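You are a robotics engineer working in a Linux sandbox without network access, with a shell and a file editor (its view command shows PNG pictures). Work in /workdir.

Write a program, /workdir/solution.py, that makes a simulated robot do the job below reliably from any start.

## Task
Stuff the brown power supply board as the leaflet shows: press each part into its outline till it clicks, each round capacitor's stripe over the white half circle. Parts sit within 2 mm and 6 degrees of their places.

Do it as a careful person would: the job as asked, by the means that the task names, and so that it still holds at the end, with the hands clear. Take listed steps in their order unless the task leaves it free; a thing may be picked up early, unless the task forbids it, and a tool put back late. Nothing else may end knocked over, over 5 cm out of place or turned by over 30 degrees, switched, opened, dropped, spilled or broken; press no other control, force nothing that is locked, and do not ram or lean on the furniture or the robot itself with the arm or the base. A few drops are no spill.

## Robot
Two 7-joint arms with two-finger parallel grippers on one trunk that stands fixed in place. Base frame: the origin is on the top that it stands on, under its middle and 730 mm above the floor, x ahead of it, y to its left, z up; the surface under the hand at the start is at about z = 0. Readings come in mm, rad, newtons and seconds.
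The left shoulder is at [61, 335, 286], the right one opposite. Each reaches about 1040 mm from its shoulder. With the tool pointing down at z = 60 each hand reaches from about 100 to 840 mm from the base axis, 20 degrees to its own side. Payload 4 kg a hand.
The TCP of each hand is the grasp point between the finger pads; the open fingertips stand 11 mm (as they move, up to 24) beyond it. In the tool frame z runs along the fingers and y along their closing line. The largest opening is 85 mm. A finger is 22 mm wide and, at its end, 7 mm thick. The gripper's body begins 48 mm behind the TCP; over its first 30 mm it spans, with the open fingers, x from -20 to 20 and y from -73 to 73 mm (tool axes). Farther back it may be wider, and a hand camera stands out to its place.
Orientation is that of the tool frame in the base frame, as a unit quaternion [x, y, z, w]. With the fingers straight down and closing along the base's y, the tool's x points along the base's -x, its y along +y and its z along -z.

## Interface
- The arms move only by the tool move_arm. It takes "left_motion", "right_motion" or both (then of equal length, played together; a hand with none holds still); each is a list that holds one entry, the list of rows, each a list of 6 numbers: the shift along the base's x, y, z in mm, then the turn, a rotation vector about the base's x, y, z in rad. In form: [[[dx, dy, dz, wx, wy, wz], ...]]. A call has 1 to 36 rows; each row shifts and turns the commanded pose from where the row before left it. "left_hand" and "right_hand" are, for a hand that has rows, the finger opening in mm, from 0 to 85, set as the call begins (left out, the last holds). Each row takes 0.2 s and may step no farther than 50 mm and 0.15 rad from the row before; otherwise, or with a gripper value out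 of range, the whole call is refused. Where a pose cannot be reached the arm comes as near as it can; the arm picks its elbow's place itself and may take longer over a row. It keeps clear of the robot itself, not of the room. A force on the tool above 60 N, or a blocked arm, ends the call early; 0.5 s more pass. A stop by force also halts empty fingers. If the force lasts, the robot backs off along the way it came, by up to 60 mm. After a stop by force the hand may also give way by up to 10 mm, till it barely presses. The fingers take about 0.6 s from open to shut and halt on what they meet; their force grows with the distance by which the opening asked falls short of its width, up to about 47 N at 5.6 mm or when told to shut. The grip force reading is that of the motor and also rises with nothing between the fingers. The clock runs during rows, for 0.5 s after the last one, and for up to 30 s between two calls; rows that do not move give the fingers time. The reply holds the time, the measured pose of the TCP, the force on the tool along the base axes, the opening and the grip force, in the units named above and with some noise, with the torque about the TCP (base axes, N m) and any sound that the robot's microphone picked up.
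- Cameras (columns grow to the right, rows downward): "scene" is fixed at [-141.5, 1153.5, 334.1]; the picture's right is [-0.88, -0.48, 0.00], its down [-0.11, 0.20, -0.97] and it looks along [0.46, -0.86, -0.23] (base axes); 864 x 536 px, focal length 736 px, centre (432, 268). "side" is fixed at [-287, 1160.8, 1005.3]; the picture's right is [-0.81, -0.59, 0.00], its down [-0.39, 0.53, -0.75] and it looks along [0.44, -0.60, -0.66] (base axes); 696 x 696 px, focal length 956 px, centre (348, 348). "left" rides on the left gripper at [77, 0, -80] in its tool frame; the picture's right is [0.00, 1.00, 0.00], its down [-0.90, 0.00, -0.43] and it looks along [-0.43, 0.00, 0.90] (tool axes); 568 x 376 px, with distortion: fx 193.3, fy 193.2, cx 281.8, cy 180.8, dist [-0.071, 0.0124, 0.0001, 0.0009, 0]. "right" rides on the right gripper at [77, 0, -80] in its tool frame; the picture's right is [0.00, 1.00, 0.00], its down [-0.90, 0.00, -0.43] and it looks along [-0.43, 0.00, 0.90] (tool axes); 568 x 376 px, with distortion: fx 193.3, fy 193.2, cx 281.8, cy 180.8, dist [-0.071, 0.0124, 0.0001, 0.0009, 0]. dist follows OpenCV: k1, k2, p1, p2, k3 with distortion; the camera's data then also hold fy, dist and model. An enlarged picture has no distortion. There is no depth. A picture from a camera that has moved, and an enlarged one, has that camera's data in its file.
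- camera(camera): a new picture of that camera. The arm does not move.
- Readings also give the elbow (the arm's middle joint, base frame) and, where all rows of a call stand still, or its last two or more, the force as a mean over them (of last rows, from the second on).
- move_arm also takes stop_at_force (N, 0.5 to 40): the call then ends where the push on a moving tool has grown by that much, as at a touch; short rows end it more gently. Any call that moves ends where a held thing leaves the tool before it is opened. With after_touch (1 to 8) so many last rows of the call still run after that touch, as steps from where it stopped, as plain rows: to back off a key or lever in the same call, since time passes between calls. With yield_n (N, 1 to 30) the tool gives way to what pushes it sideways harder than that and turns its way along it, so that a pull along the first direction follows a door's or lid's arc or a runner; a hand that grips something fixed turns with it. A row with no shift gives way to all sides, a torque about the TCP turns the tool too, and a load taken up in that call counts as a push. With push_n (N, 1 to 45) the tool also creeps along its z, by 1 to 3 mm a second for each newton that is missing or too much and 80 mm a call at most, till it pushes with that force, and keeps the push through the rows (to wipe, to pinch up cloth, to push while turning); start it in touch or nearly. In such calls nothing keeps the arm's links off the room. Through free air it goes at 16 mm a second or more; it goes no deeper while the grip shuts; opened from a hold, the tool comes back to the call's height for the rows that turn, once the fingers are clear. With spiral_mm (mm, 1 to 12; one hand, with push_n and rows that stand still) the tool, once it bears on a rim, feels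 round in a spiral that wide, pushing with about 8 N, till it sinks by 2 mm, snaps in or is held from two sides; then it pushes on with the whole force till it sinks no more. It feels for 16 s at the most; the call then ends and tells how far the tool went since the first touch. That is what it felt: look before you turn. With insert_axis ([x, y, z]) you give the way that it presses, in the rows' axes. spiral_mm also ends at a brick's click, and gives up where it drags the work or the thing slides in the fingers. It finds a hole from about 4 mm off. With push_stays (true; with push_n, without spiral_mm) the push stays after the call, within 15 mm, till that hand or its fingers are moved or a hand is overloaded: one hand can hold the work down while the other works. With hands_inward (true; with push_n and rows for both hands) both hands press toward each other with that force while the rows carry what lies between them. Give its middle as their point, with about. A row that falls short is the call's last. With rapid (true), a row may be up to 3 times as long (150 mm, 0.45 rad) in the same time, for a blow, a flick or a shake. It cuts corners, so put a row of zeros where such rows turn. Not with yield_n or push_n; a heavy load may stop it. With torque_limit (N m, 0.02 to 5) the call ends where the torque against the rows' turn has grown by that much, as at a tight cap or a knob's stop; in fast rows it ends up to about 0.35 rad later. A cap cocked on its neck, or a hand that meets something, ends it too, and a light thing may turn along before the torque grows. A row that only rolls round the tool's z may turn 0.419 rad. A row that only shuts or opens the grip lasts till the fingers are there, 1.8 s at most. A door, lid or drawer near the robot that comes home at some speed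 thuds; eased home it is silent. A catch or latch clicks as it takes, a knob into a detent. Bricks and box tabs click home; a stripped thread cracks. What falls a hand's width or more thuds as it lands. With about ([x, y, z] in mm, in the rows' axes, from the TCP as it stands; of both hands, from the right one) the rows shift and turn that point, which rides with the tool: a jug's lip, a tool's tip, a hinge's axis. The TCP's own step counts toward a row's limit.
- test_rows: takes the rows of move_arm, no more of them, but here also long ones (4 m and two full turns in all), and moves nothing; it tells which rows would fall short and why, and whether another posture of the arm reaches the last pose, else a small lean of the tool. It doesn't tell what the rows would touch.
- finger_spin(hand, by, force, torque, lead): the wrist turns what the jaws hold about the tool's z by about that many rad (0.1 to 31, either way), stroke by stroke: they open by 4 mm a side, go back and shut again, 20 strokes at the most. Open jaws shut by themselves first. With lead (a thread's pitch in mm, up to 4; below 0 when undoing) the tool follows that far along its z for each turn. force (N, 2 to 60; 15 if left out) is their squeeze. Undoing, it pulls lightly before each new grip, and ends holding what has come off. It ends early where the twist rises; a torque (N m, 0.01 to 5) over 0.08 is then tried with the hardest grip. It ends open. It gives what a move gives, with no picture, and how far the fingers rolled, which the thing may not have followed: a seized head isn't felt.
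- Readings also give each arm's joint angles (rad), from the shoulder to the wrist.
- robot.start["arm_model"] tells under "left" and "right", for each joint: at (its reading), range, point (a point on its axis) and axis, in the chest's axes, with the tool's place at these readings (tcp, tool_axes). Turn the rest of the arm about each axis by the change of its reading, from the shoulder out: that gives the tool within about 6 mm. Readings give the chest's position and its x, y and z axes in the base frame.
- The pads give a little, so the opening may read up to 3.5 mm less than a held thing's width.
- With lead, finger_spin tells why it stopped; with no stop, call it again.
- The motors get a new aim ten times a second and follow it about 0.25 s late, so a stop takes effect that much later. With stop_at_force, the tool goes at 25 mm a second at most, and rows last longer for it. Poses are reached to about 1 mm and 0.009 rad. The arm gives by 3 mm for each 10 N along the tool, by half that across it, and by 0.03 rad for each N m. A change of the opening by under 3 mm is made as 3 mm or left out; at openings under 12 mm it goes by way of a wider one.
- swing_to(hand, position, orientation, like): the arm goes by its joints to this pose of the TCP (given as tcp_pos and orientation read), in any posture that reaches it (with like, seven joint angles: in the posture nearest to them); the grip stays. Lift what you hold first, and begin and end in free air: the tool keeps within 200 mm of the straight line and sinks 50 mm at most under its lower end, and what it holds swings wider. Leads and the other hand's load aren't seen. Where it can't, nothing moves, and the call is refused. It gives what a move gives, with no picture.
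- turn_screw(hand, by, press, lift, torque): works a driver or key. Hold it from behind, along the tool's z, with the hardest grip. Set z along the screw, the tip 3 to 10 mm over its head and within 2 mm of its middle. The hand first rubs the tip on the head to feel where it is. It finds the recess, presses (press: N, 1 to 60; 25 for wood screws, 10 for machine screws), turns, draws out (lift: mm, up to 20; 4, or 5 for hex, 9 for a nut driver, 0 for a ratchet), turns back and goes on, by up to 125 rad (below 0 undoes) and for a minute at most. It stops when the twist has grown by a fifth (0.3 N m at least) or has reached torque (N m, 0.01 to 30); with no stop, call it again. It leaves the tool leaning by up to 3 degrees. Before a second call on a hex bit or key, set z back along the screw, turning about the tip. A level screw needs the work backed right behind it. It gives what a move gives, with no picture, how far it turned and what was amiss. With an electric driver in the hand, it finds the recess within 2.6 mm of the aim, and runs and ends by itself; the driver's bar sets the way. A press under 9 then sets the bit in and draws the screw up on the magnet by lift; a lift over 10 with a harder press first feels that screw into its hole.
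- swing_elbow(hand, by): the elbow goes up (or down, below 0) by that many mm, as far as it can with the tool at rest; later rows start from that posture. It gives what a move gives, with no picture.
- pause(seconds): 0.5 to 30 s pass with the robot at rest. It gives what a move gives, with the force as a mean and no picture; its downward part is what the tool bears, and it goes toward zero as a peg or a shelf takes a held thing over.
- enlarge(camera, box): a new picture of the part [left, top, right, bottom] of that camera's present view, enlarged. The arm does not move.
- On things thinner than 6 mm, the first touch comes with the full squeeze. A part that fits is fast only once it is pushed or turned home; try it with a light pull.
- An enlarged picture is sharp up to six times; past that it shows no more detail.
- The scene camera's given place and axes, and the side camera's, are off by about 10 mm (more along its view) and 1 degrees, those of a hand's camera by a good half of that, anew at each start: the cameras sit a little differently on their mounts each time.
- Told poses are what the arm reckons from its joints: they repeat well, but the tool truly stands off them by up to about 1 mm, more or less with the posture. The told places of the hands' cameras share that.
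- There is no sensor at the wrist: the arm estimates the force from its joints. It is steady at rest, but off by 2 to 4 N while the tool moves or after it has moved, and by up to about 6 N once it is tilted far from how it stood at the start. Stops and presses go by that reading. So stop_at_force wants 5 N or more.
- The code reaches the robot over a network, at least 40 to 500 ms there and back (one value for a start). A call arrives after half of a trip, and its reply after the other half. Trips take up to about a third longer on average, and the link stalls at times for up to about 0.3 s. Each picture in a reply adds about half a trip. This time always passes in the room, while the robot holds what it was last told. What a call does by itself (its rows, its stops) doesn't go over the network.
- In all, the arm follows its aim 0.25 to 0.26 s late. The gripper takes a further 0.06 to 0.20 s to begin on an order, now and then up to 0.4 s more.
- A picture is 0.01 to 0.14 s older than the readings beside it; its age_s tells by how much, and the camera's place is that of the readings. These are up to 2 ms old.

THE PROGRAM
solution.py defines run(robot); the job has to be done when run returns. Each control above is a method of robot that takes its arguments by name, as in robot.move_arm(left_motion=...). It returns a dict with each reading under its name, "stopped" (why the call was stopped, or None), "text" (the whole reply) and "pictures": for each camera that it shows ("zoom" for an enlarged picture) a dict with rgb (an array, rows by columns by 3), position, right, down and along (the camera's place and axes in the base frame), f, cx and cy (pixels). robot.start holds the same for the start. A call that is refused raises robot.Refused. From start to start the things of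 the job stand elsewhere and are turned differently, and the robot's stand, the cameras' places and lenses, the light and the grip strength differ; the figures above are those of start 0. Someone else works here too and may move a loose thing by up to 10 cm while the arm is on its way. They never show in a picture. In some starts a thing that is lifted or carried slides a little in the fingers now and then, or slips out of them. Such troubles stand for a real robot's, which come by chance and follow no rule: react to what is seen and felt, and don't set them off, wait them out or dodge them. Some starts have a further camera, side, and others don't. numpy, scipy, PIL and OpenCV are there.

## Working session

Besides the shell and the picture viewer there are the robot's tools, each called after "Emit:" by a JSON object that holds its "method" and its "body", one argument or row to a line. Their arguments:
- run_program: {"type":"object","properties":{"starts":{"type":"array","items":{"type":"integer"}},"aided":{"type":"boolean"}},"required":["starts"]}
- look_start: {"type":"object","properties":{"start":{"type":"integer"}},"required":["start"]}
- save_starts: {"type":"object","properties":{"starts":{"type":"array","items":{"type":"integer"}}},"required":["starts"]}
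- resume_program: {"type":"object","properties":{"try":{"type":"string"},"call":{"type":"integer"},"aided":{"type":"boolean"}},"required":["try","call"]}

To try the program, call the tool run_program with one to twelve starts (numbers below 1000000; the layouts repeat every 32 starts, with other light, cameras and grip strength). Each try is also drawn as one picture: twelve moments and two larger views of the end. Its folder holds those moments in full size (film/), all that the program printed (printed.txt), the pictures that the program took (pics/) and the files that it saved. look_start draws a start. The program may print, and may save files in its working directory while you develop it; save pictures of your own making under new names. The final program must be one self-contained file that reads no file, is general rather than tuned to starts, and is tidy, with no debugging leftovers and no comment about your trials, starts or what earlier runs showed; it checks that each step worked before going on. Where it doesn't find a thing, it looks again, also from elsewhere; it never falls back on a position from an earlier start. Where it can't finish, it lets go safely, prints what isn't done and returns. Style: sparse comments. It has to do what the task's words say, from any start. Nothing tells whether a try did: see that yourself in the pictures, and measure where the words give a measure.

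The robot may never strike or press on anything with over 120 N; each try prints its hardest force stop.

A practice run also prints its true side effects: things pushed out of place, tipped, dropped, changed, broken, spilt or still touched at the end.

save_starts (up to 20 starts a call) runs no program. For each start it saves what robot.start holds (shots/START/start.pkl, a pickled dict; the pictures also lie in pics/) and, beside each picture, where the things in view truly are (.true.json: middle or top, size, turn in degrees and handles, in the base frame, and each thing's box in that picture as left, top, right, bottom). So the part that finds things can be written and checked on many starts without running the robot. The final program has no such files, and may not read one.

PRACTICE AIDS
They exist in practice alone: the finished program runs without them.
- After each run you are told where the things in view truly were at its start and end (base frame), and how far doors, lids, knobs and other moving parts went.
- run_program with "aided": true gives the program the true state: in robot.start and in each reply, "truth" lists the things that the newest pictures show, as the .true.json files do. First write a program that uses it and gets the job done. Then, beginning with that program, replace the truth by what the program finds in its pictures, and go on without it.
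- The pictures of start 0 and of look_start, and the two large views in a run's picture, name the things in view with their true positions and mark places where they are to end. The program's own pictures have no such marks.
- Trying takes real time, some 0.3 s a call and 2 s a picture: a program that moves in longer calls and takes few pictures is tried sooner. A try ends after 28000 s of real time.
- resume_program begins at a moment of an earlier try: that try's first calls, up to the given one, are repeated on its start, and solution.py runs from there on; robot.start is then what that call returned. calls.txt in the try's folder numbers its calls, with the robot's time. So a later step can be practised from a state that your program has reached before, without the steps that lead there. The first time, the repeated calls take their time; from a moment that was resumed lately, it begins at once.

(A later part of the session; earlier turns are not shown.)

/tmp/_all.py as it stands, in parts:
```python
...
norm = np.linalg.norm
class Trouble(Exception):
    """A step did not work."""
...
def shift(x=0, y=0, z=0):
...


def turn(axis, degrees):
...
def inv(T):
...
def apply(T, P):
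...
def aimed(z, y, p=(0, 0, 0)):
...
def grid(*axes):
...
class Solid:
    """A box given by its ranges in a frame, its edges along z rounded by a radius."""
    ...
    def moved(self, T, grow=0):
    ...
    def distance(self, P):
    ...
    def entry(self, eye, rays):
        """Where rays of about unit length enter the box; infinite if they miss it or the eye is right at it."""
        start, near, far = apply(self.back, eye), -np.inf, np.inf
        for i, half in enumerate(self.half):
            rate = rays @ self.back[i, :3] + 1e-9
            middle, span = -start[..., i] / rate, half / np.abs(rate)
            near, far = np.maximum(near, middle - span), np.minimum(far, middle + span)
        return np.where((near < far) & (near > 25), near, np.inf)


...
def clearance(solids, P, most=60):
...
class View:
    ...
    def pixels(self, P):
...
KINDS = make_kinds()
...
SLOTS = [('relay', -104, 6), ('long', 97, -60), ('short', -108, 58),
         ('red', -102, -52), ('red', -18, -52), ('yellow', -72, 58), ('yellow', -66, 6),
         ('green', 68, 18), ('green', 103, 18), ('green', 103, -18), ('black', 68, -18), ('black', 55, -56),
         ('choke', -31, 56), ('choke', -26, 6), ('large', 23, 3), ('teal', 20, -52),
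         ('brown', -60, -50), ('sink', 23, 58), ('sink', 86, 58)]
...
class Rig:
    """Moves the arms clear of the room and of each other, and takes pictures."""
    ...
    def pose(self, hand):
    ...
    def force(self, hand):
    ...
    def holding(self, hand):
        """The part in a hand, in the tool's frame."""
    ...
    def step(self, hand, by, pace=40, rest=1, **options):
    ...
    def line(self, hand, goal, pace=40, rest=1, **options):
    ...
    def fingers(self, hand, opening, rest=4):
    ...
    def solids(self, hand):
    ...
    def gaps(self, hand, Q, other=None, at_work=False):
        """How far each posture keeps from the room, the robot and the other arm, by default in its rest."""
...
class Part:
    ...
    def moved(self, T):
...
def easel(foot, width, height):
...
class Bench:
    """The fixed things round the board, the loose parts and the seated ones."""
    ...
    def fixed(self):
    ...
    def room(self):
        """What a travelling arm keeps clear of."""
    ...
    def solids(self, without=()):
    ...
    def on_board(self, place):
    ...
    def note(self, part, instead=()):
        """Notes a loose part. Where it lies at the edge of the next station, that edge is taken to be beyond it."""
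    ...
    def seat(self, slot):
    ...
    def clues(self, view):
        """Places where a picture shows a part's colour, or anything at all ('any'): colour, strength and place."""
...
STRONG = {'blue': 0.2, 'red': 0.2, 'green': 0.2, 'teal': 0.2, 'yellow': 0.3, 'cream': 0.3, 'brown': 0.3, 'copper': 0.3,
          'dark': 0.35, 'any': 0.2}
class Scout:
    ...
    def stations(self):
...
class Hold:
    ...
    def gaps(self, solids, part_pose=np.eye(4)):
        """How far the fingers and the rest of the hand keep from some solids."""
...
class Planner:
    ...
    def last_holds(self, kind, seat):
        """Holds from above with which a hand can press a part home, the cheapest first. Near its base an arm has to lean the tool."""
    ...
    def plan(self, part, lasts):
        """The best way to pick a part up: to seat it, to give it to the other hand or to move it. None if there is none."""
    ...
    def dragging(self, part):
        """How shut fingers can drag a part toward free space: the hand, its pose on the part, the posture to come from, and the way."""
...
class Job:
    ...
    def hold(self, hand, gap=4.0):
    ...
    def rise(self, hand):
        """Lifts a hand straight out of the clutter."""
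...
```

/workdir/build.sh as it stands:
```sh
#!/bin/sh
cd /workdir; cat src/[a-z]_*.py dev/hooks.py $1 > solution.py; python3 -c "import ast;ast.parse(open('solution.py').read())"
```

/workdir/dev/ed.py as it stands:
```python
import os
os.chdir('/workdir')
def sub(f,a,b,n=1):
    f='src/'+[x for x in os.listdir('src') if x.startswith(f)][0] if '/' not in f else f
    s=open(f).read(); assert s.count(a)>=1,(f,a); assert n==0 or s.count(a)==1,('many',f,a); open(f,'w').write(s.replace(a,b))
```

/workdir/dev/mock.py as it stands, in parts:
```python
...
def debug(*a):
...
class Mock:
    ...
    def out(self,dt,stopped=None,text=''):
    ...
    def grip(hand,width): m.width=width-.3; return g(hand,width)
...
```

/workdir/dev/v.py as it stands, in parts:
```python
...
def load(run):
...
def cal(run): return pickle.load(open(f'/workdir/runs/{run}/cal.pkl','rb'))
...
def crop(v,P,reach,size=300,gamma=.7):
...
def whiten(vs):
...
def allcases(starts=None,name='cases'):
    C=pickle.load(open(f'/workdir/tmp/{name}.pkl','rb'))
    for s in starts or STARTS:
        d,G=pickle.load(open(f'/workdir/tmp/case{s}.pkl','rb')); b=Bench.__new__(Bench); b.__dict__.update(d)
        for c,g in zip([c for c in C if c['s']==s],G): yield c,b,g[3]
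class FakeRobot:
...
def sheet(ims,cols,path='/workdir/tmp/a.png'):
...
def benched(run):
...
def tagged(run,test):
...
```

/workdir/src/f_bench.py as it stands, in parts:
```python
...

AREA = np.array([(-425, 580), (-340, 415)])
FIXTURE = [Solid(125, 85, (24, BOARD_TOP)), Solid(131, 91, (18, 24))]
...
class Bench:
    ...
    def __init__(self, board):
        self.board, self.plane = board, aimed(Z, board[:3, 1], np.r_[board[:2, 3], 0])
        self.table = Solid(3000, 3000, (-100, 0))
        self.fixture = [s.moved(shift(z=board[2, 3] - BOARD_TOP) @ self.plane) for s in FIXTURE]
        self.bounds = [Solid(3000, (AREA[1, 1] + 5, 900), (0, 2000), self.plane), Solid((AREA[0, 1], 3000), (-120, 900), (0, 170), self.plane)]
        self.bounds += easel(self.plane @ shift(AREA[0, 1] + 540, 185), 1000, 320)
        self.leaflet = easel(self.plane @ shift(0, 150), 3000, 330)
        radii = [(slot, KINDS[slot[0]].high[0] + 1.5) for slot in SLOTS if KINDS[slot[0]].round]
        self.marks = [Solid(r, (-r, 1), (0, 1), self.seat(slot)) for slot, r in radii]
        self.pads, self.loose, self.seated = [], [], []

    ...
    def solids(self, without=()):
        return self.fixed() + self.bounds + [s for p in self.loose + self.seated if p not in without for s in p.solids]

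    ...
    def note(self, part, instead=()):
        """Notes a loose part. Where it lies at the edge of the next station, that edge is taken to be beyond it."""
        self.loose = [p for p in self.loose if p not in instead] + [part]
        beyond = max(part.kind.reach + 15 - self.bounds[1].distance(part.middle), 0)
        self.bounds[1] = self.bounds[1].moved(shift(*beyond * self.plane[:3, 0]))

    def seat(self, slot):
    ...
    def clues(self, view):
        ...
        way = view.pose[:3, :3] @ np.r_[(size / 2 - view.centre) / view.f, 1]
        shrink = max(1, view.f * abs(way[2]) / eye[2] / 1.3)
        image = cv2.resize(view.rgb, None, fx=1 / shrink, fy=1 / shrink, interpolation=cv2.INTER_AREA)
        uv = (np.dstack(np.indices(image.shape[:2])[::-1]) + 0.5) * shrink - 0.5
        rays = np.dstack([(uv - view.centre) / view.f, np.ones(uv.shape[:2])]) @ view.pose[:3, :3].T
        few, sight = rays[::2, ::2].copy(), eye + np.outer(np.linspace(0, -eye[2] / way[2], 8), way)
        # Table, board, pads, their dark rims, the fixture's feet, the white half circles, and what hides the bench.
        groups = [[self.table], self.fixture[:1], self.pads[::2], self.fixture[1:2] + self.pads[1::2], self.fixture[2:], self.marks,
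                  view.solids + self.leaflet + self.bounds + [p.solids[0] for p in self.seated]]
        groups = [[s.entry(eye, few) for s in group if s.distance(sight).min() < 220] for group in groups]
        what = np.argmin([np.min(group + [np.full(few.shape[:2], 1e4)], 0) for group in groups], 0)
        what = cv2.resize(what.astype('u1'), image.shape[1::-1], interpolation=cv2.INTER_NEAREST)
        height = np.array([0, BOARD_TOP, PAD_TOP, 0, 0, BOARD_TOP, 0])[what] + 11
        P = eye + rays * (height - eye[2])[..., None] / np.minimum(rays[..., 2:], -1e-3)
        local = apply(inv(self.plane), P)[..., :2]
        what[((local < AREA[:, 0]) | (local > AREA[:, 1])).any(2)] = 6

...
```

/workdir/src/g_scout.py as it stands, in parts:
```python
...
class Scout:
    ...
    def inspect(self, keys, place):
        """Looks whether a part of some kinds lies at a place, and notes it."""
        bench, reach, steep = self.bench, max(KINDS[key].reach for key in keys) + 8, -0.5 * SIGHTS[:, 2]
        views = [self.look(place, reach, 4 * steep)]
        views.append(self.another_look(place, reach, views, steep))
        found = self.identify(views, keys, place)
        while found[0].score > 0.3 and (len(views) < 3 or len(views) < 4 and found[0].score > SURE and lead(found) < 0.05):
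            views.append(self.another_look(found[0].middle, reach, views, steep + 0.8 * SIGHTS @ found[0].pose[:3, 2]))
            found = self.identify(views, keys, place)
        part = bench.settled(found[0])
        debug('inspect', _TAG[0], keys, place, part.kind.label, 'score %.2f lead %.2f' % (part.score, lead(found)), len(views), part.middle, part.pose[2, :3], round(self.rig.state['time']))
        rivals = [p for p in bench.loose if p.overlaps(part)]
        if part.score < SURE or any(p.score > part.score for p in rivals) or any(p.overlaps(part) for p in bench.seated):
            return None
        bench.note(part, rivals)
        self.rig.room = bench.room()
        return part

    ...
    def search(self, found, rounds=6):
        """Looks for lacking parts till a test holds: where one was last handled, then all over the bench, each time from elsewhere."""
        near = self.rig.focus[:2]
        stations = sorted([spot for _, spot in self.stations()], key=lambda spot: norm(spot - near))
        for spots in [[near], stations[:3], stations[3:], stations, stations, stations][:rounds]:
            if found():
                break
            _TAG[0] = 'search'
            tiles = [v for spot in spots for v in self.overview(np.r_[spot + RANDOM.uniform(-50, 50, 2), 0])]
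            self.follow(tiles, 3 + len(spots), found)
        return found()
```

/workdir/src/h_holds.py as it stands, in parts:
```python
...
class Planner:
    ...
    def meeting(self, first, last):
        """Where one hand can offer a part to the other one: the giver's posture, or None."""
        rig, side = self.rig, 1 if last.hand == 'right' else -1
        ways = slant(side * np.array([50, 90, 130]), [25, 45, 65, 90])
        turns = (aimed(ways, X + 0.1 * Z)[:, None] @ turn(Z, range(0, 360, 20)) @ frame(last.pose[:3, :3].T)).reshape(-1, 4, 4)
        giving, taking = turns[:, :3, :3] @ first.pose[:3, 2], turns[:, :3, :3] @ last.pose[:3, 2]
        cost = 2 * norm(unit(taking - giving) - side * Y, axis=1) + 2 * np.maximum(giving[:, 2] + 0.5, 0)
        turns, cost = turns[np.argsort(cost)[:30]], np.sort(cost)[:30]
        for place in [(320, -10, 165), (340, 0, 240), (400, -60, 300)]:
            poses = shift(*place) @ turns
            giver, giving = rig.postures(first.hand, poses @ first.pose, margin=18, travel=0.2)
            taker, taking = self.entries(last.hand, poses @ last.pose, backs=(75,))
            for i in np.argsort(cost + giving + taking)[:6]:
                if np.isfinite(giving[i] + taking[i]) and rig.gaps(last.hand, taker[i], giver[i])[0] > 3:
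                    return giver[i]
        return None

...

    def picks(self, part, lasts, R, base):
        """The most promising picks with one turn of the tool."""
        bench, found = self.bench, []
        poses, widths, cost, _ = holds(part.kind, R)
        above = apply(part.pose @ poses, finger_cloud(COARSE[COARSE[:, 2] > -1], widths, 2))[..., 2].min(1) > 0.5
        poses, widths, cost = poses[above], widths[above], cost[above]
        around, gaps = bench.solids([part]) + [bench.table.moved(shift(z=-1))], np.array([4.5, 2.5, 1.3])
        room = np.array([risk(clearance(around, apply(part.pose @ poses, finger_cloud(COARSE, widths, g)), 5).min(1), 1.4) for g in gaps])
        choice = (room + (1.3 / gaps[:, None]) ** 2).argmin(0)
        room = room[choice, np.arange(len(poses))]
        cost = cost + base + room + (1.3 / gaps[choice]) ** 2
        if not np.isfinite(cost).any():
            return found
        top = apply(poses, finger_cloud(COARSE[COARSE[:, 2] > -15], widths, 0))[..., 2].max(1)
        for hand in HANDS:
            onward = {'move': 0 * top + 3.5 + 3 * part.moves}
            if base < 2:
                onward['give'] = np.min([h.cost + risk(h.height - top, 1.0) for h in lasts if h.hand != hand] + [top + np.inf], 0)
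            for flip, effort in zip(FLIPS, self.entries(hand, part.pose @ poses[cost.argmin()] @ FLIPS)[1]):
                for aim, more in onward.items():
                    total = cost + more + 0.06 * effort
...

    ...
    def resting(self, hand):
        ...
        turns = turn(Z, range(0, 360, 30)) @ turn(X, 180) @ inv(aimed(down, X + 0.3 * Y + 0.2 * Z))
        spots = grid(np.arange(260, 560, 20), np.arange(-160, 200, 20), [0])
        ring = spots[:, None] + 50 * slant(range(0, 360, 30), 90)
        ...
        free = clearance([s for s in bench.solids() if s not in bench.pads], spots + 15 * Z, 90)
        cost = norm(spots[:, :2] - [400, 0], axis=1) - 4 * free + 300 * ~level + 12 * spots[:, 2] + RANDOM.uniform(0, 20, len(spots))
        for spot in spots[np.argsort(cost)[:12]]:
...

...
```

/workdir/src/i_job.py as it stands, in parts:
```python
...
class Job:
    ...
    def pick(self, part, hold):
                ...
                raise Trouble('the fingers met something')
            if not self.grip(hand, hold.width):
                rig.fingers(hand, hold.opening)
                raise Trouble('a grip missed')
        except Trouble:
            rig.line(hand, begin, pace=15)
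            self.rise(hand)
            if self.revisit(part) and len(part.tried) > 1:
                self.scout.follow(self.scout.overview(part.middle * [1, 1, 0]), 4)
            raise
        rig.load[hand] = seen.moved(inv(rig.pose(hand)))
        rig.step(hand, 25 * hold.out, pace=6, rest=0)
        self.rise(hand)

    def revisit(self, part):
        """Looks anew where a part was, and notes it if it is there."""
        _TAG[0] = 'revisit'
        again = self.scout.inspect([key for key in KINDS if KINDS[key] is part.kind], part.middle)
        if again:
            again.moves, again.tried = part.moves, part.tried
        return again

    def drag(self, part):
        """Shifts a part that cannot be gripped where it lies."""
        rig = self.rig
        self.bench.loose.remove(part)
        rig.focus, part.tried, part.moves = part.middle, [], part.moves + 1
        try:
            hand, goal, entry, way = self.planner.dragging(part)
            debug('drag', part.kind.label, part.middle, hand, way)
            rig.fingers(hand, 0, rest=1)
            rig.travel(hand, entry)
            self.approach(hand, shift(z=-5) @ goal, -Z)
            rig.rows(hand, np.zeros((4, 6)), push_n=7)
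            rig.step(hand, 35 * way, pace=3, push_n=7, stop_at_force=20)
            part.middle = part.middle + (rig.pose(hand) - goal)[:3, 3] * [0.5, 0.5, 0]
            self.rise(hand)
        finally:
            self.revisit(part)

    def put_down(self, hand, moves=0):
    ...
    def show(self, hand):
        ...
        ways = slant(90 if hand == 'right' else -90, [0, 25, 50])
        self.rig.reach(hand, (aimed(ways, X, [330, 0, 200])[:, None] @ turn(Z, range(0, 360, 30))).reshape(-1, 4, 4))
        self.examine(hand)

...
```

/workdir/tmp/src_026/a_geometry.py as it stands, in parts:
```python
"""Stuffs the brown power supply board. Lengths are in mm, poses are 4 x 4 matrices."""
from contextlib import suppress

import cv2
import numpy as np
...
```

```bash
cd /workdir && export OMP_NUM_THREADS=1 OPENBLAS_NUM_THREADS=1 && cp -r src tmp/src_028 && cat > /tmp/e.py <<'E'
exec(open('/workdir/dev/ed.py').read())
sub('f_','AREA = np.array([(-425, 580), (-340, 415)])','AREA = np.array([(-425, 740), (-365, 415)])')
sub('f_','''        self.bounds = [Solid(3000, (AREA[1, 1] + 5, 900), (0, 2000), self.plane), Solid((AREA[0, 1], 3000), (-120, 900), (0, 170), self.plane)]
        self.bounds += easel(self.plane @ shift(AREA[0, 1] + 540, 185), 1000, 320)
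''','''        # The wall, and the next station with its work, its leaflet and its small loose things.
        self.bounds = [Solid(3000, (AREA[1, 1] + 5, 900), (0, 2000), self.plane), Solid((594, 3000), (-120, 103), (0, 170), self.plane),
                       Solid((770, 3000), (-120, 900), (0, 170), self.plane)] + easel(self.plane @ shift(1120, 185), 1000, 320)
        self.spares = [Solid((582, 770), (125, 170), (0, 28), self.plane)]
        # Parts are handled here, well away from both the board and the next station.
        self.clearing = np.array([330, np.clip(board[1, 3] - 300, -60, 120), 0])
''')
sub('f_','''        return self.fixed() + self.bounds + [s for p''','''        return self.fixed() + self.bounds + self.spares + [s for p''')
sub('f_','''        """Notes a loose part. Where it lies at the edge of the next station, that edge is taken to be beyond it."""
        self.loose = [p for p in self.loose if p not in instead] + [part]
        beyond = max(part.kind.reach + 15 - self.bounds[1].distance(part.middle), 0)
        self.bounds[1] = self.bounds[1].moved(shift(*beyond * self.plane[:3, 0]))
''','''        self.loose = [p for p in self.loose if p not in instead] + [part]
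        self.spares = [s for s in self.spares if s.distance(part.middle) > part.kind.reach]
''')
sub('f_','''view.solids + self.leaflet + self.bounds + [p.solids[0]''','''view.solids + self.leaflet + self.bounds + self.spares + [p.solids[0]''')
sub('g_','''        bench.note(part, rivals)
        self.rig.room = bench.room()
''','''        bench.note(part, rivals)
''')
sub('g_','''        for spots in [[near], stations[:3], stations[3:], stations, stations, stations][:rounds]:
            if found():
                break
''','''        for count, spots in enumerate([[near], stations[:3], stations[3:], stations, stations, stations][:rounds]):
            if found():
                break
            if count == 3:
                self.bench.spares = []
''')
sub('h_','''        for place in [(320, -10, 165), (340, 0, 240), (400, -60, 300)]:''','''        for place in [self.bench.clearing + 165 * Z, (320, -10, 165), (340, 0, 240), (400, -60, 300)]:''')
sub('h_','''        spots = grid(np.arange(260, 560, 20), np.arange(-160, 200, 20), [0])''','''        spots = bench.clearing + grid(np.arange(-70, 230, 20), np.arange(-140, 160, 20), [0])''')
sub('h_','''        cost = norm(spots[:, :2] - [400, 0], axis=1) - 4 * free''','''        cost = norm(spots - bench.clearing - 70 * X, axis=1) - 4 * free''')
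sub('h_','''    def picks(self, part, lasts, R, base):''','''    def slides(self, part, hold):
        """Shifts of a gripped part along an edge of the board, either way as far as it and the hand seem to run free."""
        around, P = self.bench.solids([part]), apply(part.pose, part.kind.faces[::3, :3])
        before = np.minimum(clearance(around, P, 3), 1.0)

        def free(by):
            return (before - clearance(around, P + by, 3)).max() < 1.5 and min(hold.gaps(around, shift(*by) @ part.pose)) > -0.5

        def run(way):
            return list(takewhile(free, np.outer(np.arange(1, 11) * 12.5, way)))[1::2]

        outward = [edge * np.sign(edge @ (part.middle - self.bench.board[:3, 3])) for edge in self.bench.plane[:3, :2].T]
        return max((run(edge) + run(-edge) for edge in outward), key=len)

    def picks(self, part, lasts, R, base):''')
sub('a_','from contextlib import suppress\n','from contextlib import suppress\nfrom itertools import takewhile\n')
sub('i_','''            if not self.grip(hand, hold.width):
                rig.fingers(hand, hold.opening)
                raise Trouble('a grip missed')
        except Trouble:
            rig.line(hand, begin, pace=15)
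            self.rise(hand)
''','''            if not self.grip(hand, hold.width):
                raise Trouble('a grip missed')
            rig.load[hand] = seen.moved(inv(rig.pose(hand)))
            self.draw_out(hand, part, hold)
        except Trouble:
            rig.load[hand] = None
            rig.fingers(hand, hold.opening)
            rig.step(hand, min((begin - rig.pose(hand))[:3, 3] @ goal[:3, 2], 0) * goal[:3, 2], pace=15)
            self.rise(hand)
''')
sub('i_','''        rig.load[hand] = seen.moved(inv(rig.pose(hand)))
        rig.step(hand, 25 * hold.out, pace=6, rest=0)
        self.rise(hand)
''','''        self.rise(hand)

    def draw_out(self, hand, part, hold):
        """Eases a gripped part out of its place. If it snags, it is slid along, and at last pulled patiently."""
        rig, start = self.rig, self.rig.pose(hand)

        def gets_to(by):
            stopped = rig.line(hand, shift(*by) @ start, pace=6, rest=0, stop_at_force=10)
            rig.holding(hand)
            return not stopped

        def comes_up():
            by = (rig.pose(hand) - start)[:3, 3]
            return by[2] > 18 or gets_to(by + 25 * Z)

        if gets_to(25 * hold.out) and comes_up():
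            return
        debug('SNAG', (rig.pose(hand) - start)[:3, 3], hold.out)
        for by in [] if self.bench.on_board(part.middle) else self.planner.slides(part, hold):
            gets_to((rig.pose(hand) - start)[:3, 3] * [1, 1, 0])
            if gets_to(by) and comes_up():
                return
            debug(' slide', by, (rig.pose(hand) - start)[:3, 3])
        gets_to(0 * Z)
        zero = rig.force(hand)[2]
        for pull in (20, 20, 20, 30, 30, 40, 40):
            rig.step(hand, np.clip((pull + rig.force(hand)[2] - zero) / 3, 0, 7) * Z, pace=2, rest=18)
            rig.holding(hand)
            debug(' pull', pull, (rig.pose(hand) - start)[:3, 3], rig.force(hand))
            if (rig.pose(hand) - start)[2, 3] > 6 and comes_up():
                return
        rig.line(hand, start, pace=6, stop_at_force=10)
        raise Trouble('a part is caught')
''')
sub('i_','''aimed(ways, X, [330, 0, 200])''','''aimed(ways, X, self.bench.clearing + 180 * Z)''')
E
python3 /tmp/e.py && ./build.sh && cat dev/mock.py | head -80
```

```text
exec(open('/workdir/dev/v.py').read())
_TAG=['']
def trace(*a): pass
def keep(*a): pass
def versus(*a): return ''
VERB=os.environ.get('V')
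def debug(*a):
    if VERB or a[0] in ('==','TROUBLE','stand','recover'): print(*a,flush=True)
class Mock:
    class Refused(Exception): pass
    def __init__(self,s):
        self.start=pickle.load(open(f'/workdir/shots/{s}/start.pkl','rb')); self.st=dict(self.start); self.st.setdefault('stopped',None); self.width=20; self.t=0
        self.chain={h:Chain(self.start['arm_model'][h],self.start['chest position']) for h in HANDS}; self.worst=99
    def put(self,h,q):
        T=self.chain[h].forward(q)[0][0]; self.st=dict(self.st)
        self.st.update({h+'_joint angles':list(q),h+'_tcp_pos':list(T[:3,3]),h+'_orientation':list(Rot.from_matrix(T[:3,:3]).as_quat())})
    def out(self,dt,stopped=None,text=''):
        self.t+=dt; self.st=dict(self.st,time=self.t,stopped=stopped,text=text); return self.st
    def swing_to(self,hand,position,orientation,like): self.put(hand,np.array(like)); return self.out(3)
    def pause(self,seconds): return self.out(seconds)
    def move_arm(self,**k):
        h='left' if 'left_motion' in k else 'right'; q=np.array(self.st[h+'_joint angles']); T=self.chain[h].forward(q)[0][0]; rows=k[h+'_motion'][0]
        assert 1<=len(rows)<=36
        for r in rows:
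            assert norm(r[:3])<=50 and norm(r[3:])<=.15,r
            T=nudged(T,r); q,ok=self.chain[h].solve(T,q,margin=0.0); q=q[0]
            if not ok[0]: print('   falls short',h,T[:3,3],q)
        self.put(h,q)
        if h+'_hand' in k: self.st[h+'_grip_width']=k[h+'_hand'] or self.width
        if 'spiral_mm' in k: return self.out(5,'it sank','heard: snap')
        return self.out(.2*len(rows)+.5)
def run_mock(s):
    rig,b,pl=planning(s); m=Mock(s); rig=Rig(m); job=Job(rig); rig.room=b.room(); job.bench=b; job.scout=Scout(rig,b); job.planner=Planner(rig,b)
    def glance(hand,place,reach):
        v=View(None,1,(0,0),rig.pose(hand)@rig.mount[hand]); v.tool=rig.pose(hand); return v
    rig.glance=glance
    Part.offset=0*Z; b.track=lambda views,part,*a,**k:[Part(part.kind,part.pose,1.0)]
    g=job.grip
    def grip(hand,width): m.width=width-.3; return g(hand,width)
    job.grip=grip
    def revisit(part): b.loose.append(part); return part
    job.revisit=revisit
    def search(found,rounds=6): return found()
    job.scout.search=search
    for slot in SLOTS:
        try: job.stuff(slot)
        except Hopeless as e: print('HOPELESS',e); b.seated.append(Part(KINDS[slot[0]],b.seat(slot)))
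    job.finish(); print('done',s,'time',round(m.t),'cpu',round(time.process_time()))
if __name__=='__main__':
    for s in map(int,sys.argv[1:]): run_mock(s)
```

```bash
cd /workdir && export OMP_NUM_THREADS=1 OPENBLAS_NUM_THREADS=1 && cat > /tmp/e.py <<'E'
exec(open('/workdir/dev/ed.py').read())
sub('i_','''            by = (rig.pose(hand) - start)[:3, 3]
            return by[2] > 18 or gets_to(by + 25 * Z)

        if gets_to(25 * hold.out) and comes_up():''','''            return gets_to((rig.pose(hand) - start)[:3, 3] + 25 * Z)

        if gets_to(25 * hold.out) and hold.out[2] > 0.8 or comes_up():''')
sub('dev/v.py','''    d,G=pickle.load(open(f'/workdir/tmp/case{s}.pkl','rb')); b=Bench.__new__(Bench); b.__dict__.update(d)
    b.loose=''','''    d,G=pickle.load(open(f'/workdir/tmp/case{s}.pkl','rb')); b=Bench(d['board']); b.pads,b.leaflet=d['pads'],d['leaflet']
    b.loose=''')
E
python3 /tmp/e.py && ./build.sh && nproc && (for s in 5 7 11 2; do timeout 550 python3 dev/mock.py $s > /tmp/m$s.txt 2>&1 & done; wait; for s in 5 7 11 2; do echo $s; grep -c "^==" /tmp/m$s.txt; grep -v "^==" /tmp/m$s.txt | cut -c1-200 | head; done)
cat > /tmp/t.py <<'E'
exec(open('/workdir/dev/v.py').read())
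trace=lambda *a:0
def setup(r,s):
    b=benched(r); c=cal(r); b.loose=[Part(KINDS[k],T,sc) for k,T,sc in c['loose']]
    rig=Rig(FakeRobot(s)); rig.room=b.room(); return b,rig,Planner(rig,b)
b,rig,pl=setup('028_start36',4)
b.seated=[Part(KINDS[s[0]],b.seat(s)) for s in SLOTS[:13]]
p=[p for p in b.loose if p.kind.label=='choke' and p.middle[2]>12][0]
h=pl.plan(p,pl.last_holds(p.kind,b.seat(SLOTS[13]))); print(h.hand,h.aim,h.out); print(np.array(pl.slides(p,h)))
b,rig,pl=setup('028_start38',6)
p=[p for p in b.loose if p.kind.label=='yellow' and p.middle[2]>20][0]
h=pl.plan(p,pl.last_holds(p.kind,b.seat(SLOTS[6]))); print(h.hand,h.aim,h.out); print(np.array(pl.slides(p,h)))
for r,s,key,at in [('028_start41',9,'short',(104,-292)),('028_start46',14,'choke',(410,-130)),('027_start9',9,'green',(251,-271))]:
    b,rig,pl=setup(r,9)
    G=tagged(r,lambda d:d['tag']=='search')['search']
    for spares in (b.spares,[]):
        b.spares=spares; out=[]
        for v in G[:200]:
            uv=v.pixels(np.r_[at,8])
            if (uv>0).all() and (uv<v.rgb.shape[1::-1]).all():
                out.append([(k,round(st/STRONG[k],2)) for k,st,pp in b.clues(v) if norm(pp[:2]-at)<20])
        print(r,len(spares),out)
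    slot=[x for x in SLOTS if x[0]==key][0]; lasts=pl.last_holds(KINDS[key],b.seat(slot)); res=[]
    for T in KINDS[key].rests[[0,-1]]:
        for yaw in (0,60,120):
            p=Part(KINDS[key],shift(*at)@turn(Z,yaw)@T); b.loose=[p]; h=pl.plan(p,lasts)
            if h is None:
                try: pl.dragging(p); h='drag'
                except Trouble: h='NONE'
            res.append(h if isinstance(h,str) else (h.hand,h.aim,round(float(h.cost),1)))
    print(res)
E
python3 /tmp/t.py
```

```text
1
5
27
done 5 time 1375 cpu 39
7
24
done 7 time 1304 cpu 44
11
24
done 11 time 1295 cpu 35
2
22
stand the left arm finds no free way
stand the left arm finds no free way
stand the left arm finds no free way
done 2 time 1249 cpu 36
right move [0. 0. 1.]
[[  25.     -0.04    0.  ]
 [  50.     -0.08    0.  ]
 [  75.     -0.12    0.  ]
 [ 100.     -0.16    0.  ]
 [ -25.      0.04   -0.  ]
 [ -50.      0.08   -0.  ]
 [ -75.      0.12   -0.  ]
 [-100.      0.16   -0.  ]
 [-125.      0.2    -0.  ]]
left seat [0. 0. 1.]
[[  25.      0.01   -0.  ]
 [  50.      0.02   -0.  ]
 [  75.      0.03   -0.  ]
 [ 100.      0.03   -0.  ]
 [ -25.     -0.01    0.  ]
 [ -50.     -0.02    0.  ]
 [ -75.     -0.03    0.  ]
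 [-100.     -0.03    0.  ]
 [-125.     -0.04    0.  ]]
028_start41 1 [[], [], [], [], [], [], [], [], []]
028_start41 0 [[], [], [], [], [], [], [], [], []]
['NONE', ('left', 'move', 8.9), 'NONE', ('left', 'move', 17.7), ('left', 'move', 5.7), ('left', 'move', 17.4)]
028_start46 1 [[('dark', np.float32(0.36)), ('any', np.float32(0.23))], [('dark', np.float32(0.4)), ('any', np.float32(0.24))], [('dark', np.float32(0.19))], [('dark', np.float32(0.3))], [('dark', np.float32(0.21))], [('dark', np.float32(0.13)), ('any', np.float32(0.22))], [('dark', np.float32(0.4)), ('any', np.float32(0.26))], [('dark', np.float32(0.38)), ('any', np.float32(0.26))], [('dark', np.float32(0.45)), ('any', np.float32(0.22))]]
028_start46 0 [[('brown', np.float32(0.15)), ('dark', np.float32(1.96)), ('any', np.float32(1.26))], [('brown', np.float32(0.2)), ('dark', np.float32(1.88)), ('any', np.float32(1.32))], [('brown', np.float32(0.21)), ('dark', np.float32(2.04)), ('any', np.float32(1.66))], [('brown', np.float32(1.06)), ('copper', np.float32(0.82)), ('dark', np.float32(1.42)), ('any', np.float32(1.73))], [('brown', np.float32(1.06)), ('copper', np.float32(0.96)), ('dark', np.float32(1.11)), ('any', np.float32(1.58))], [('brown', np.float32(0.26)), ('dark', np.float32(1.94)), ('any', np.float32(1.55))], [('red', np.float32(0.25)), ('brown', np.float32(1.03)), ('copper', np.float32(0.89)), ('dark', np.float32(1.34)), ('any', np.float32(1.56))], [('brown', np.float32(1.06)), ('copper', np.float32(1.0)), ('dark', np.float32(1.47)), ('any', np.float32(1.73))], [('red', np.float32(0.25)), ('brown', np.float32(0.81)), ('copper', np.float32(0.48)), ('dark', np.float32(1.34)), ('any', np.float32(1.42))]]
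[('right', 'give', 2.1), ('right', 'move', 4.6), ('left', 'move', 4.5), ('left', 'move', 4.6), ('left', 'move', 4.3), ('left', 'move', 4.6)]
027_start9 1 [[('green', np.float32(3.2)), ('cream', np.float32(0.62)), ('dark', np.float32(0.14)), ('any', np.float32(1.66))], [('green', np.float32(3.27)), ('cream', np.float32(0.63)), ('dark', np.float32(0.13)), ('any', np.float32(1.64))], [('green', np.float32(3.51)), ('dark', np.float32(0.13)), ('any', np.float32(1.63))], [('green', np.float32(3.17)), ('cream', np.float32(0.68)), ('any', np.float32(1.64))], [('green', np.float32(2.92)), ('cream', np.float32(0.73)), ('dark', np.float32(0.75)), ('any', np.float32(1.45))], [('green', np.float32(3.38)), ('cream', np.float32(0.45)), ('dark', np.float32(0.22)), ('any', np.float32(1.58))], [('green', np.float32(3.18)), ('cream', np.float32(0.37)), ('dark', np.float32(0.12)), ('any', np.float32(1.61))]]
027_start9 0 [[('green', np.float32(3.2)), ('cream', np.float32(0.62)), ('dark', np.float32(0.14)), ('any', np.float32(1.66))], [('green', np.float32(3.27)), ('cream', np.float32(0.63)), ('dark', np.float32(0.13)), ('any', np.float32(1.64))], [('green', np.float32(3.51)), ('dark', np.float32(0.13)), ('any', np.float32(1.63))], [('green', np.float32(3.17)), ('cream', np.float32(0.68)), ('any', np.float32(1.64))], [('green', np.float32(2.92)), ('cream', np.float32(0.73)), ('dark', np.float32(0.75)), ('any', np.float32(1.45))], [('green', np.float32(3.38)), ('cream', np.float32(0.45)), ('dark', np.float32(0.22)), ('any', np.float32(1.58))], [('green', np.float32(3.18)), ('cream', np.float32(0.37)), ('dark', np.float32(0.12)), ('any', np.float32(1.61))]]
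[('left', 'give', 3.7), ('left', 'move', 9.2), ('left', 'move', 9.3), ('left', 'give', 2.4), ('right', 'give', 2.6), ('left', 'give', 2.6)]
```

```bash
cd /workdir && export OMP_NUM_THREADS=1 OPENBLAS_NUM_THREADS=1 && cat > /tmp/e.py <<'E'
exec(open('/workdir/dev/ed.py').read())
sub('a_','''        start, near, far = apply(self.back, eye), -np.inf, np.inf
        for i, half in enumerate(self.half):
            rate = rays @ self.back[i, :3] + 1e-9
            middle, span = -start[..., i] / rate, half / np.abs(rate)
''','''        slabs, near, far = list(zip(self.back, self.half)), -np.inf, np.inf
        if self.radius:
            across = (self.half[:2].sum() - 2 * self.radius) / 2 ** 0.5 + self.radius
            slabs += [((self.back[0] + side * self.back[1]) / 2 ** 0.5, across) for side in (1, -1)]
        for plane, half in slabs:
            rate = rays @ plane[:3] + 1e-9
            middle, span = -(eye @ plane[:3] + plane[3]) / rate, half / np.abs(rate)
''')
E
python3 /tmp/e.py; cat > /tmp/t.py <<'E'
exec(open('/workdir/dev/v.py').read())
r,at='028_start41',(104,-292)
b=benched(r)
G=tagged(r,lambda d:d['tag']=='search')['search']; out=[]; ims=[]
for v in G[:200]:
    uv=v.pixels(np.r_[at,8])
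    if (uv>0).all() and (uv<v.rgb.shape[1::-1]).all():
        out.append([(k,round(float(st/STRONG[k]),2)) for k,st,pp in b.clues(v) if norm(pp[:2]-at)<20]); ims.append(crop(v,np.r_[at,8.],70,250))
print(out); sheet(ims[:8],4)
for r in ('028_start41','028_start46','028_start34','028_start37'):
    b=benched(r); loose=[Part(KINDS[k],T,sc) for k,T,sc in cal(r)['loose']]
    G=tagged(r,lambda d:d['tag']=='survey' and d['f']>300)['survey']; whiten(G)
    F=[(k,round(float(st/STRONG[k]),2),apply(inv(b.plane),pp)[:2].round().tolist()) for v in G for k,st,pp in b.clues(v) if st/STRONG[k]>0.7 and min(norm((p.middle-pp)[:2]) for p in loose)>30]
    print(r,len(loose),F)
E
python3 /tmp/t.py
```

```text
[[('cream', 1.19), ('any', 0.77)], [('cream', 0.9), ('any', 0.73)], [('cream', 0.87), ('any', 0.77)], [('cream', 0.8), ('any', 0.66)], [('cream', 0.82), ('any', 0.63)], [('cream', 0.87), ('any', 0.82)], [('cream', 0.92), ('any', 0.78)], [], []]
028_start41 19 [('dark', 0.73, [62.0, 94.0]), ('dark', 0.75, [79.0, 93.0]), ('dark', 0.82, [-64.0, 90.0]), ('dark', 0.8, [-89.0, 94.0]), ('dark', 0.76, [-120.0, 93.0])]
028_start46 18 [('cream', 1.64, [435.0, -197.0]), ('any', 1.16, [435.0, -197.0]), ('dark', 0.78, [69.0, 93.0]), ('dark', 0.79, [82.0, 93.0]), ('dark', 0.82, [118.0, 94.0]), ('cream', 1.85, [439.0, -197.0]), ('dark', 1.14, [485.0, -218.0]), ('any', 1.19, [438.0, -196.0]), ('dark', 0.72, [-165.0, 175.0]), ('dark', 0.91, [-132.0, -64.0]), ('dark', 1.04, [-133.0, 66.0]), ('dark', 1.05, [-134.0, 12.0]), ('dark', 1.11, [-134.0, -35.0]), ('dark', 1.06, [-134.0, -55.0])]
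028_start34 19 [('dark', 0.81, [134.0, -57.0]), ('dark', 0.74, [133.0, -57.0]), ('dark', 0.89, [49.0, 90.0]), ('dark', 0.73, [120.0, 93.0]), ('dark', 0.79, [120.0, 93.0]), ('dark', 0.76, [134.0, 43.0]), ('dark', 0.73, [131.0, 2.0])]
028_start37 19 [('dark', 0.81, [60.0, 95.0]), ('dark', 0.89, [82.0, 94.0]), ('dark', 0.78, [116.0, 94.0]), ('dark', 0.91, [440.0, -273.0]), ('any', 0.77, [18.0, -286.0]), ('dark', 0.71, [-160.0, 176.0]), ('dark', 0.71, [-22.0, 93.0]), ('dark', 0.7, [80.0, 94.0]), ('dark', 0.88, [-133.0, 69.0]), ('dark', 0.74, [-133.0, 12.0])]
```

View /workdir/tmp/a.png

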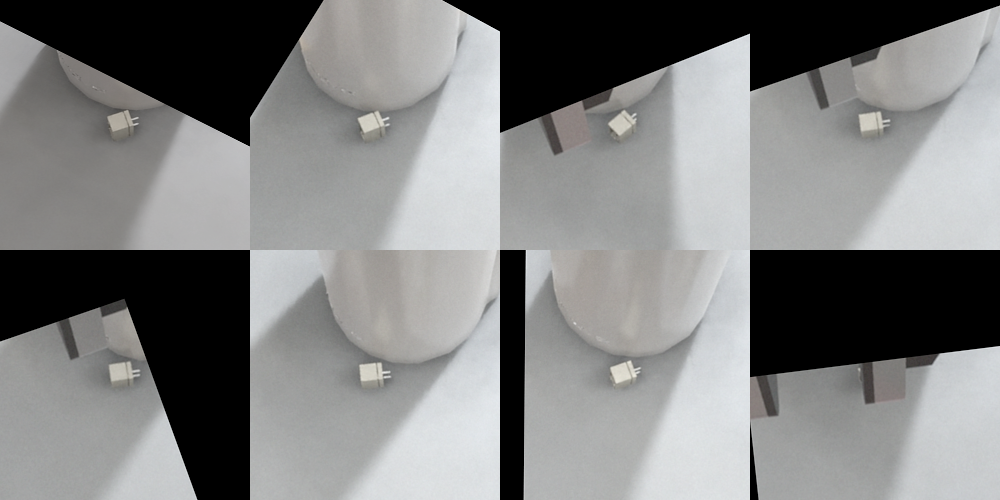

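```bash
cd /workdir && cat build.sh && ./build.sh && wc -l src/* solution.py dev/hooks.py && ls runs | tail -20
```

```text
#!/bin/sh
cd /workdir; cat src/[a-z]_*.py dev/hooks.py $1 > solution.py; python3 -c "import ast;ast.parse(open('solution.py').read())"
   212 src/a_geometry.py
    25 src/b_view.py
   232 src/c_parts.py
   199 src/c_zfit.py
   269 src/d_rig.py
   131 src/e_board.py
   228 src/f_bench.py
   153 src/g_scout.py
   298 src/h_holds.py
   407 src/i_job.py
    16 src/j_run.py
  2224 solution.py
    54 dev/hooks.py
  4448 total
026_start8
026_start9
027_start3
027_start8
027_start9
028_start32
028_start33
028_start34
028_start35
028_start36
028_start37
028_start38
028_start40
028_start41
028_start46
029_start36
030_start36
031_start36
032_start38
033_start38
```

```bash
cd /workdir && cat dev/hooks.py && cat dev/lg.sh
```

```text
import time as _time, pickle as _pickle
_LOG = open('log.txt', 'w')
_TRACE = open('trace.txt', 'w')
_TAG = ['']
_TRUTH = [None]
_N = [0]
np.set_printoptions(suppress=True, precision=2, linewidth=250)


def debug(*a):
    print(*a, file=_LOG, flush=True)


def trace(name, arguments, state):
    _N[0] += 1
    hand = arguments.get('hand') or ('left' if 'left_motion' in arguments else 'right' if 'right_motion' in arguments else 'left')
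    rows = np.array(arguments.get(hand + '_motion', [[[0] * 6]]))[0]
    print(_N[0], state['time'], name, hand, len(rows), rows.sum(0), {k: v for k, v in arguments.items() if 'motion' not in k and k not in ('hand', 'like', 'orientation', 'position')},
          state[hand + '_tcp_pos'], state[hand + '_contact_force'], state[hand + '_grip_width'], state['stopped'],
          [l for l in state['text'].splitlines() if 'heard' in l or 'first touch' in l or 'short' in l], file=_TRACE, flush=True)


def _packed(view):
    d = dict(view.__dict__); d['raw'] = [(s.half, s.pose, s.radius) for s in d.pop('solids')]
    return d


def record(view, reply):
    _N[0] += 1
    _TRUTH[0] = reply.get('truth')
    view.tag, view.n, view.truth = _TAG[0], _N[0], reply.get('truth')
    with open('views.pkl', 'ab') as f:
        _pickle.dump(_packed(view), f)


def keep(part, views, prior):
    with open('fits.pkl', 'ab') as f:
        _pickle.dump((_TAG[0], _N[0], part.kind.label, part.pose, part.score, [(v.n, v.slack) for v in views], prior.pose), f)


def versus(part):
    truth = _TRUTH[0]
    if isinstance(truth, dict):
        truth = truth.get('things')
    best = min([t for t in truth or [] if t['name'] == part.kind.name], key=lambda t: norm(part.middle - t['centre']), default=None)
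    return '#%d' % _N[0] + ('' if best is None else ' err %s' % (apply(part.pose, (part.kind.hull.min(0) + part.kind.hull.max(0)) / 2) - best['centre']).round(1))


def dump(job):
    rig = job.rig
    _pickle.dump(dict(mount=rig.mount, board=job.bench.board, white=rig.white, loose=[(p.kind.label, p.pose, p.score) for p in job.bench.loose], fixed={k: [(s.half, s.pose, s.radius) for s in getattr(job.bench, k)] for k in ('pads', 'leaflet')}, n=_N[0]), open('cal.pkl', 'wb'))
    debug('lacking', job.scout.lacking(), '#', _N[0], 't', rig.state['time'])
#!/bin/sh
# shows the story of a run from its first trouble on
sed -n '/^lacking/,$p' /workdir/runs/$1/log.txt | grep -E "${2:-revisit|TROUBLE|HOPE|==|drag|clue|END}" | sed -E 's/\[[^]]*\] down.*//; s/ +/ /g; s/^inspect (clue [0-9]+ [a-z]+ [0-9.]+|revisit).*\] ([a-z]+ score)/\1 \2/; s/stopped: stopped.*left the tool.*/SLIP/' | cut -c1-150
```

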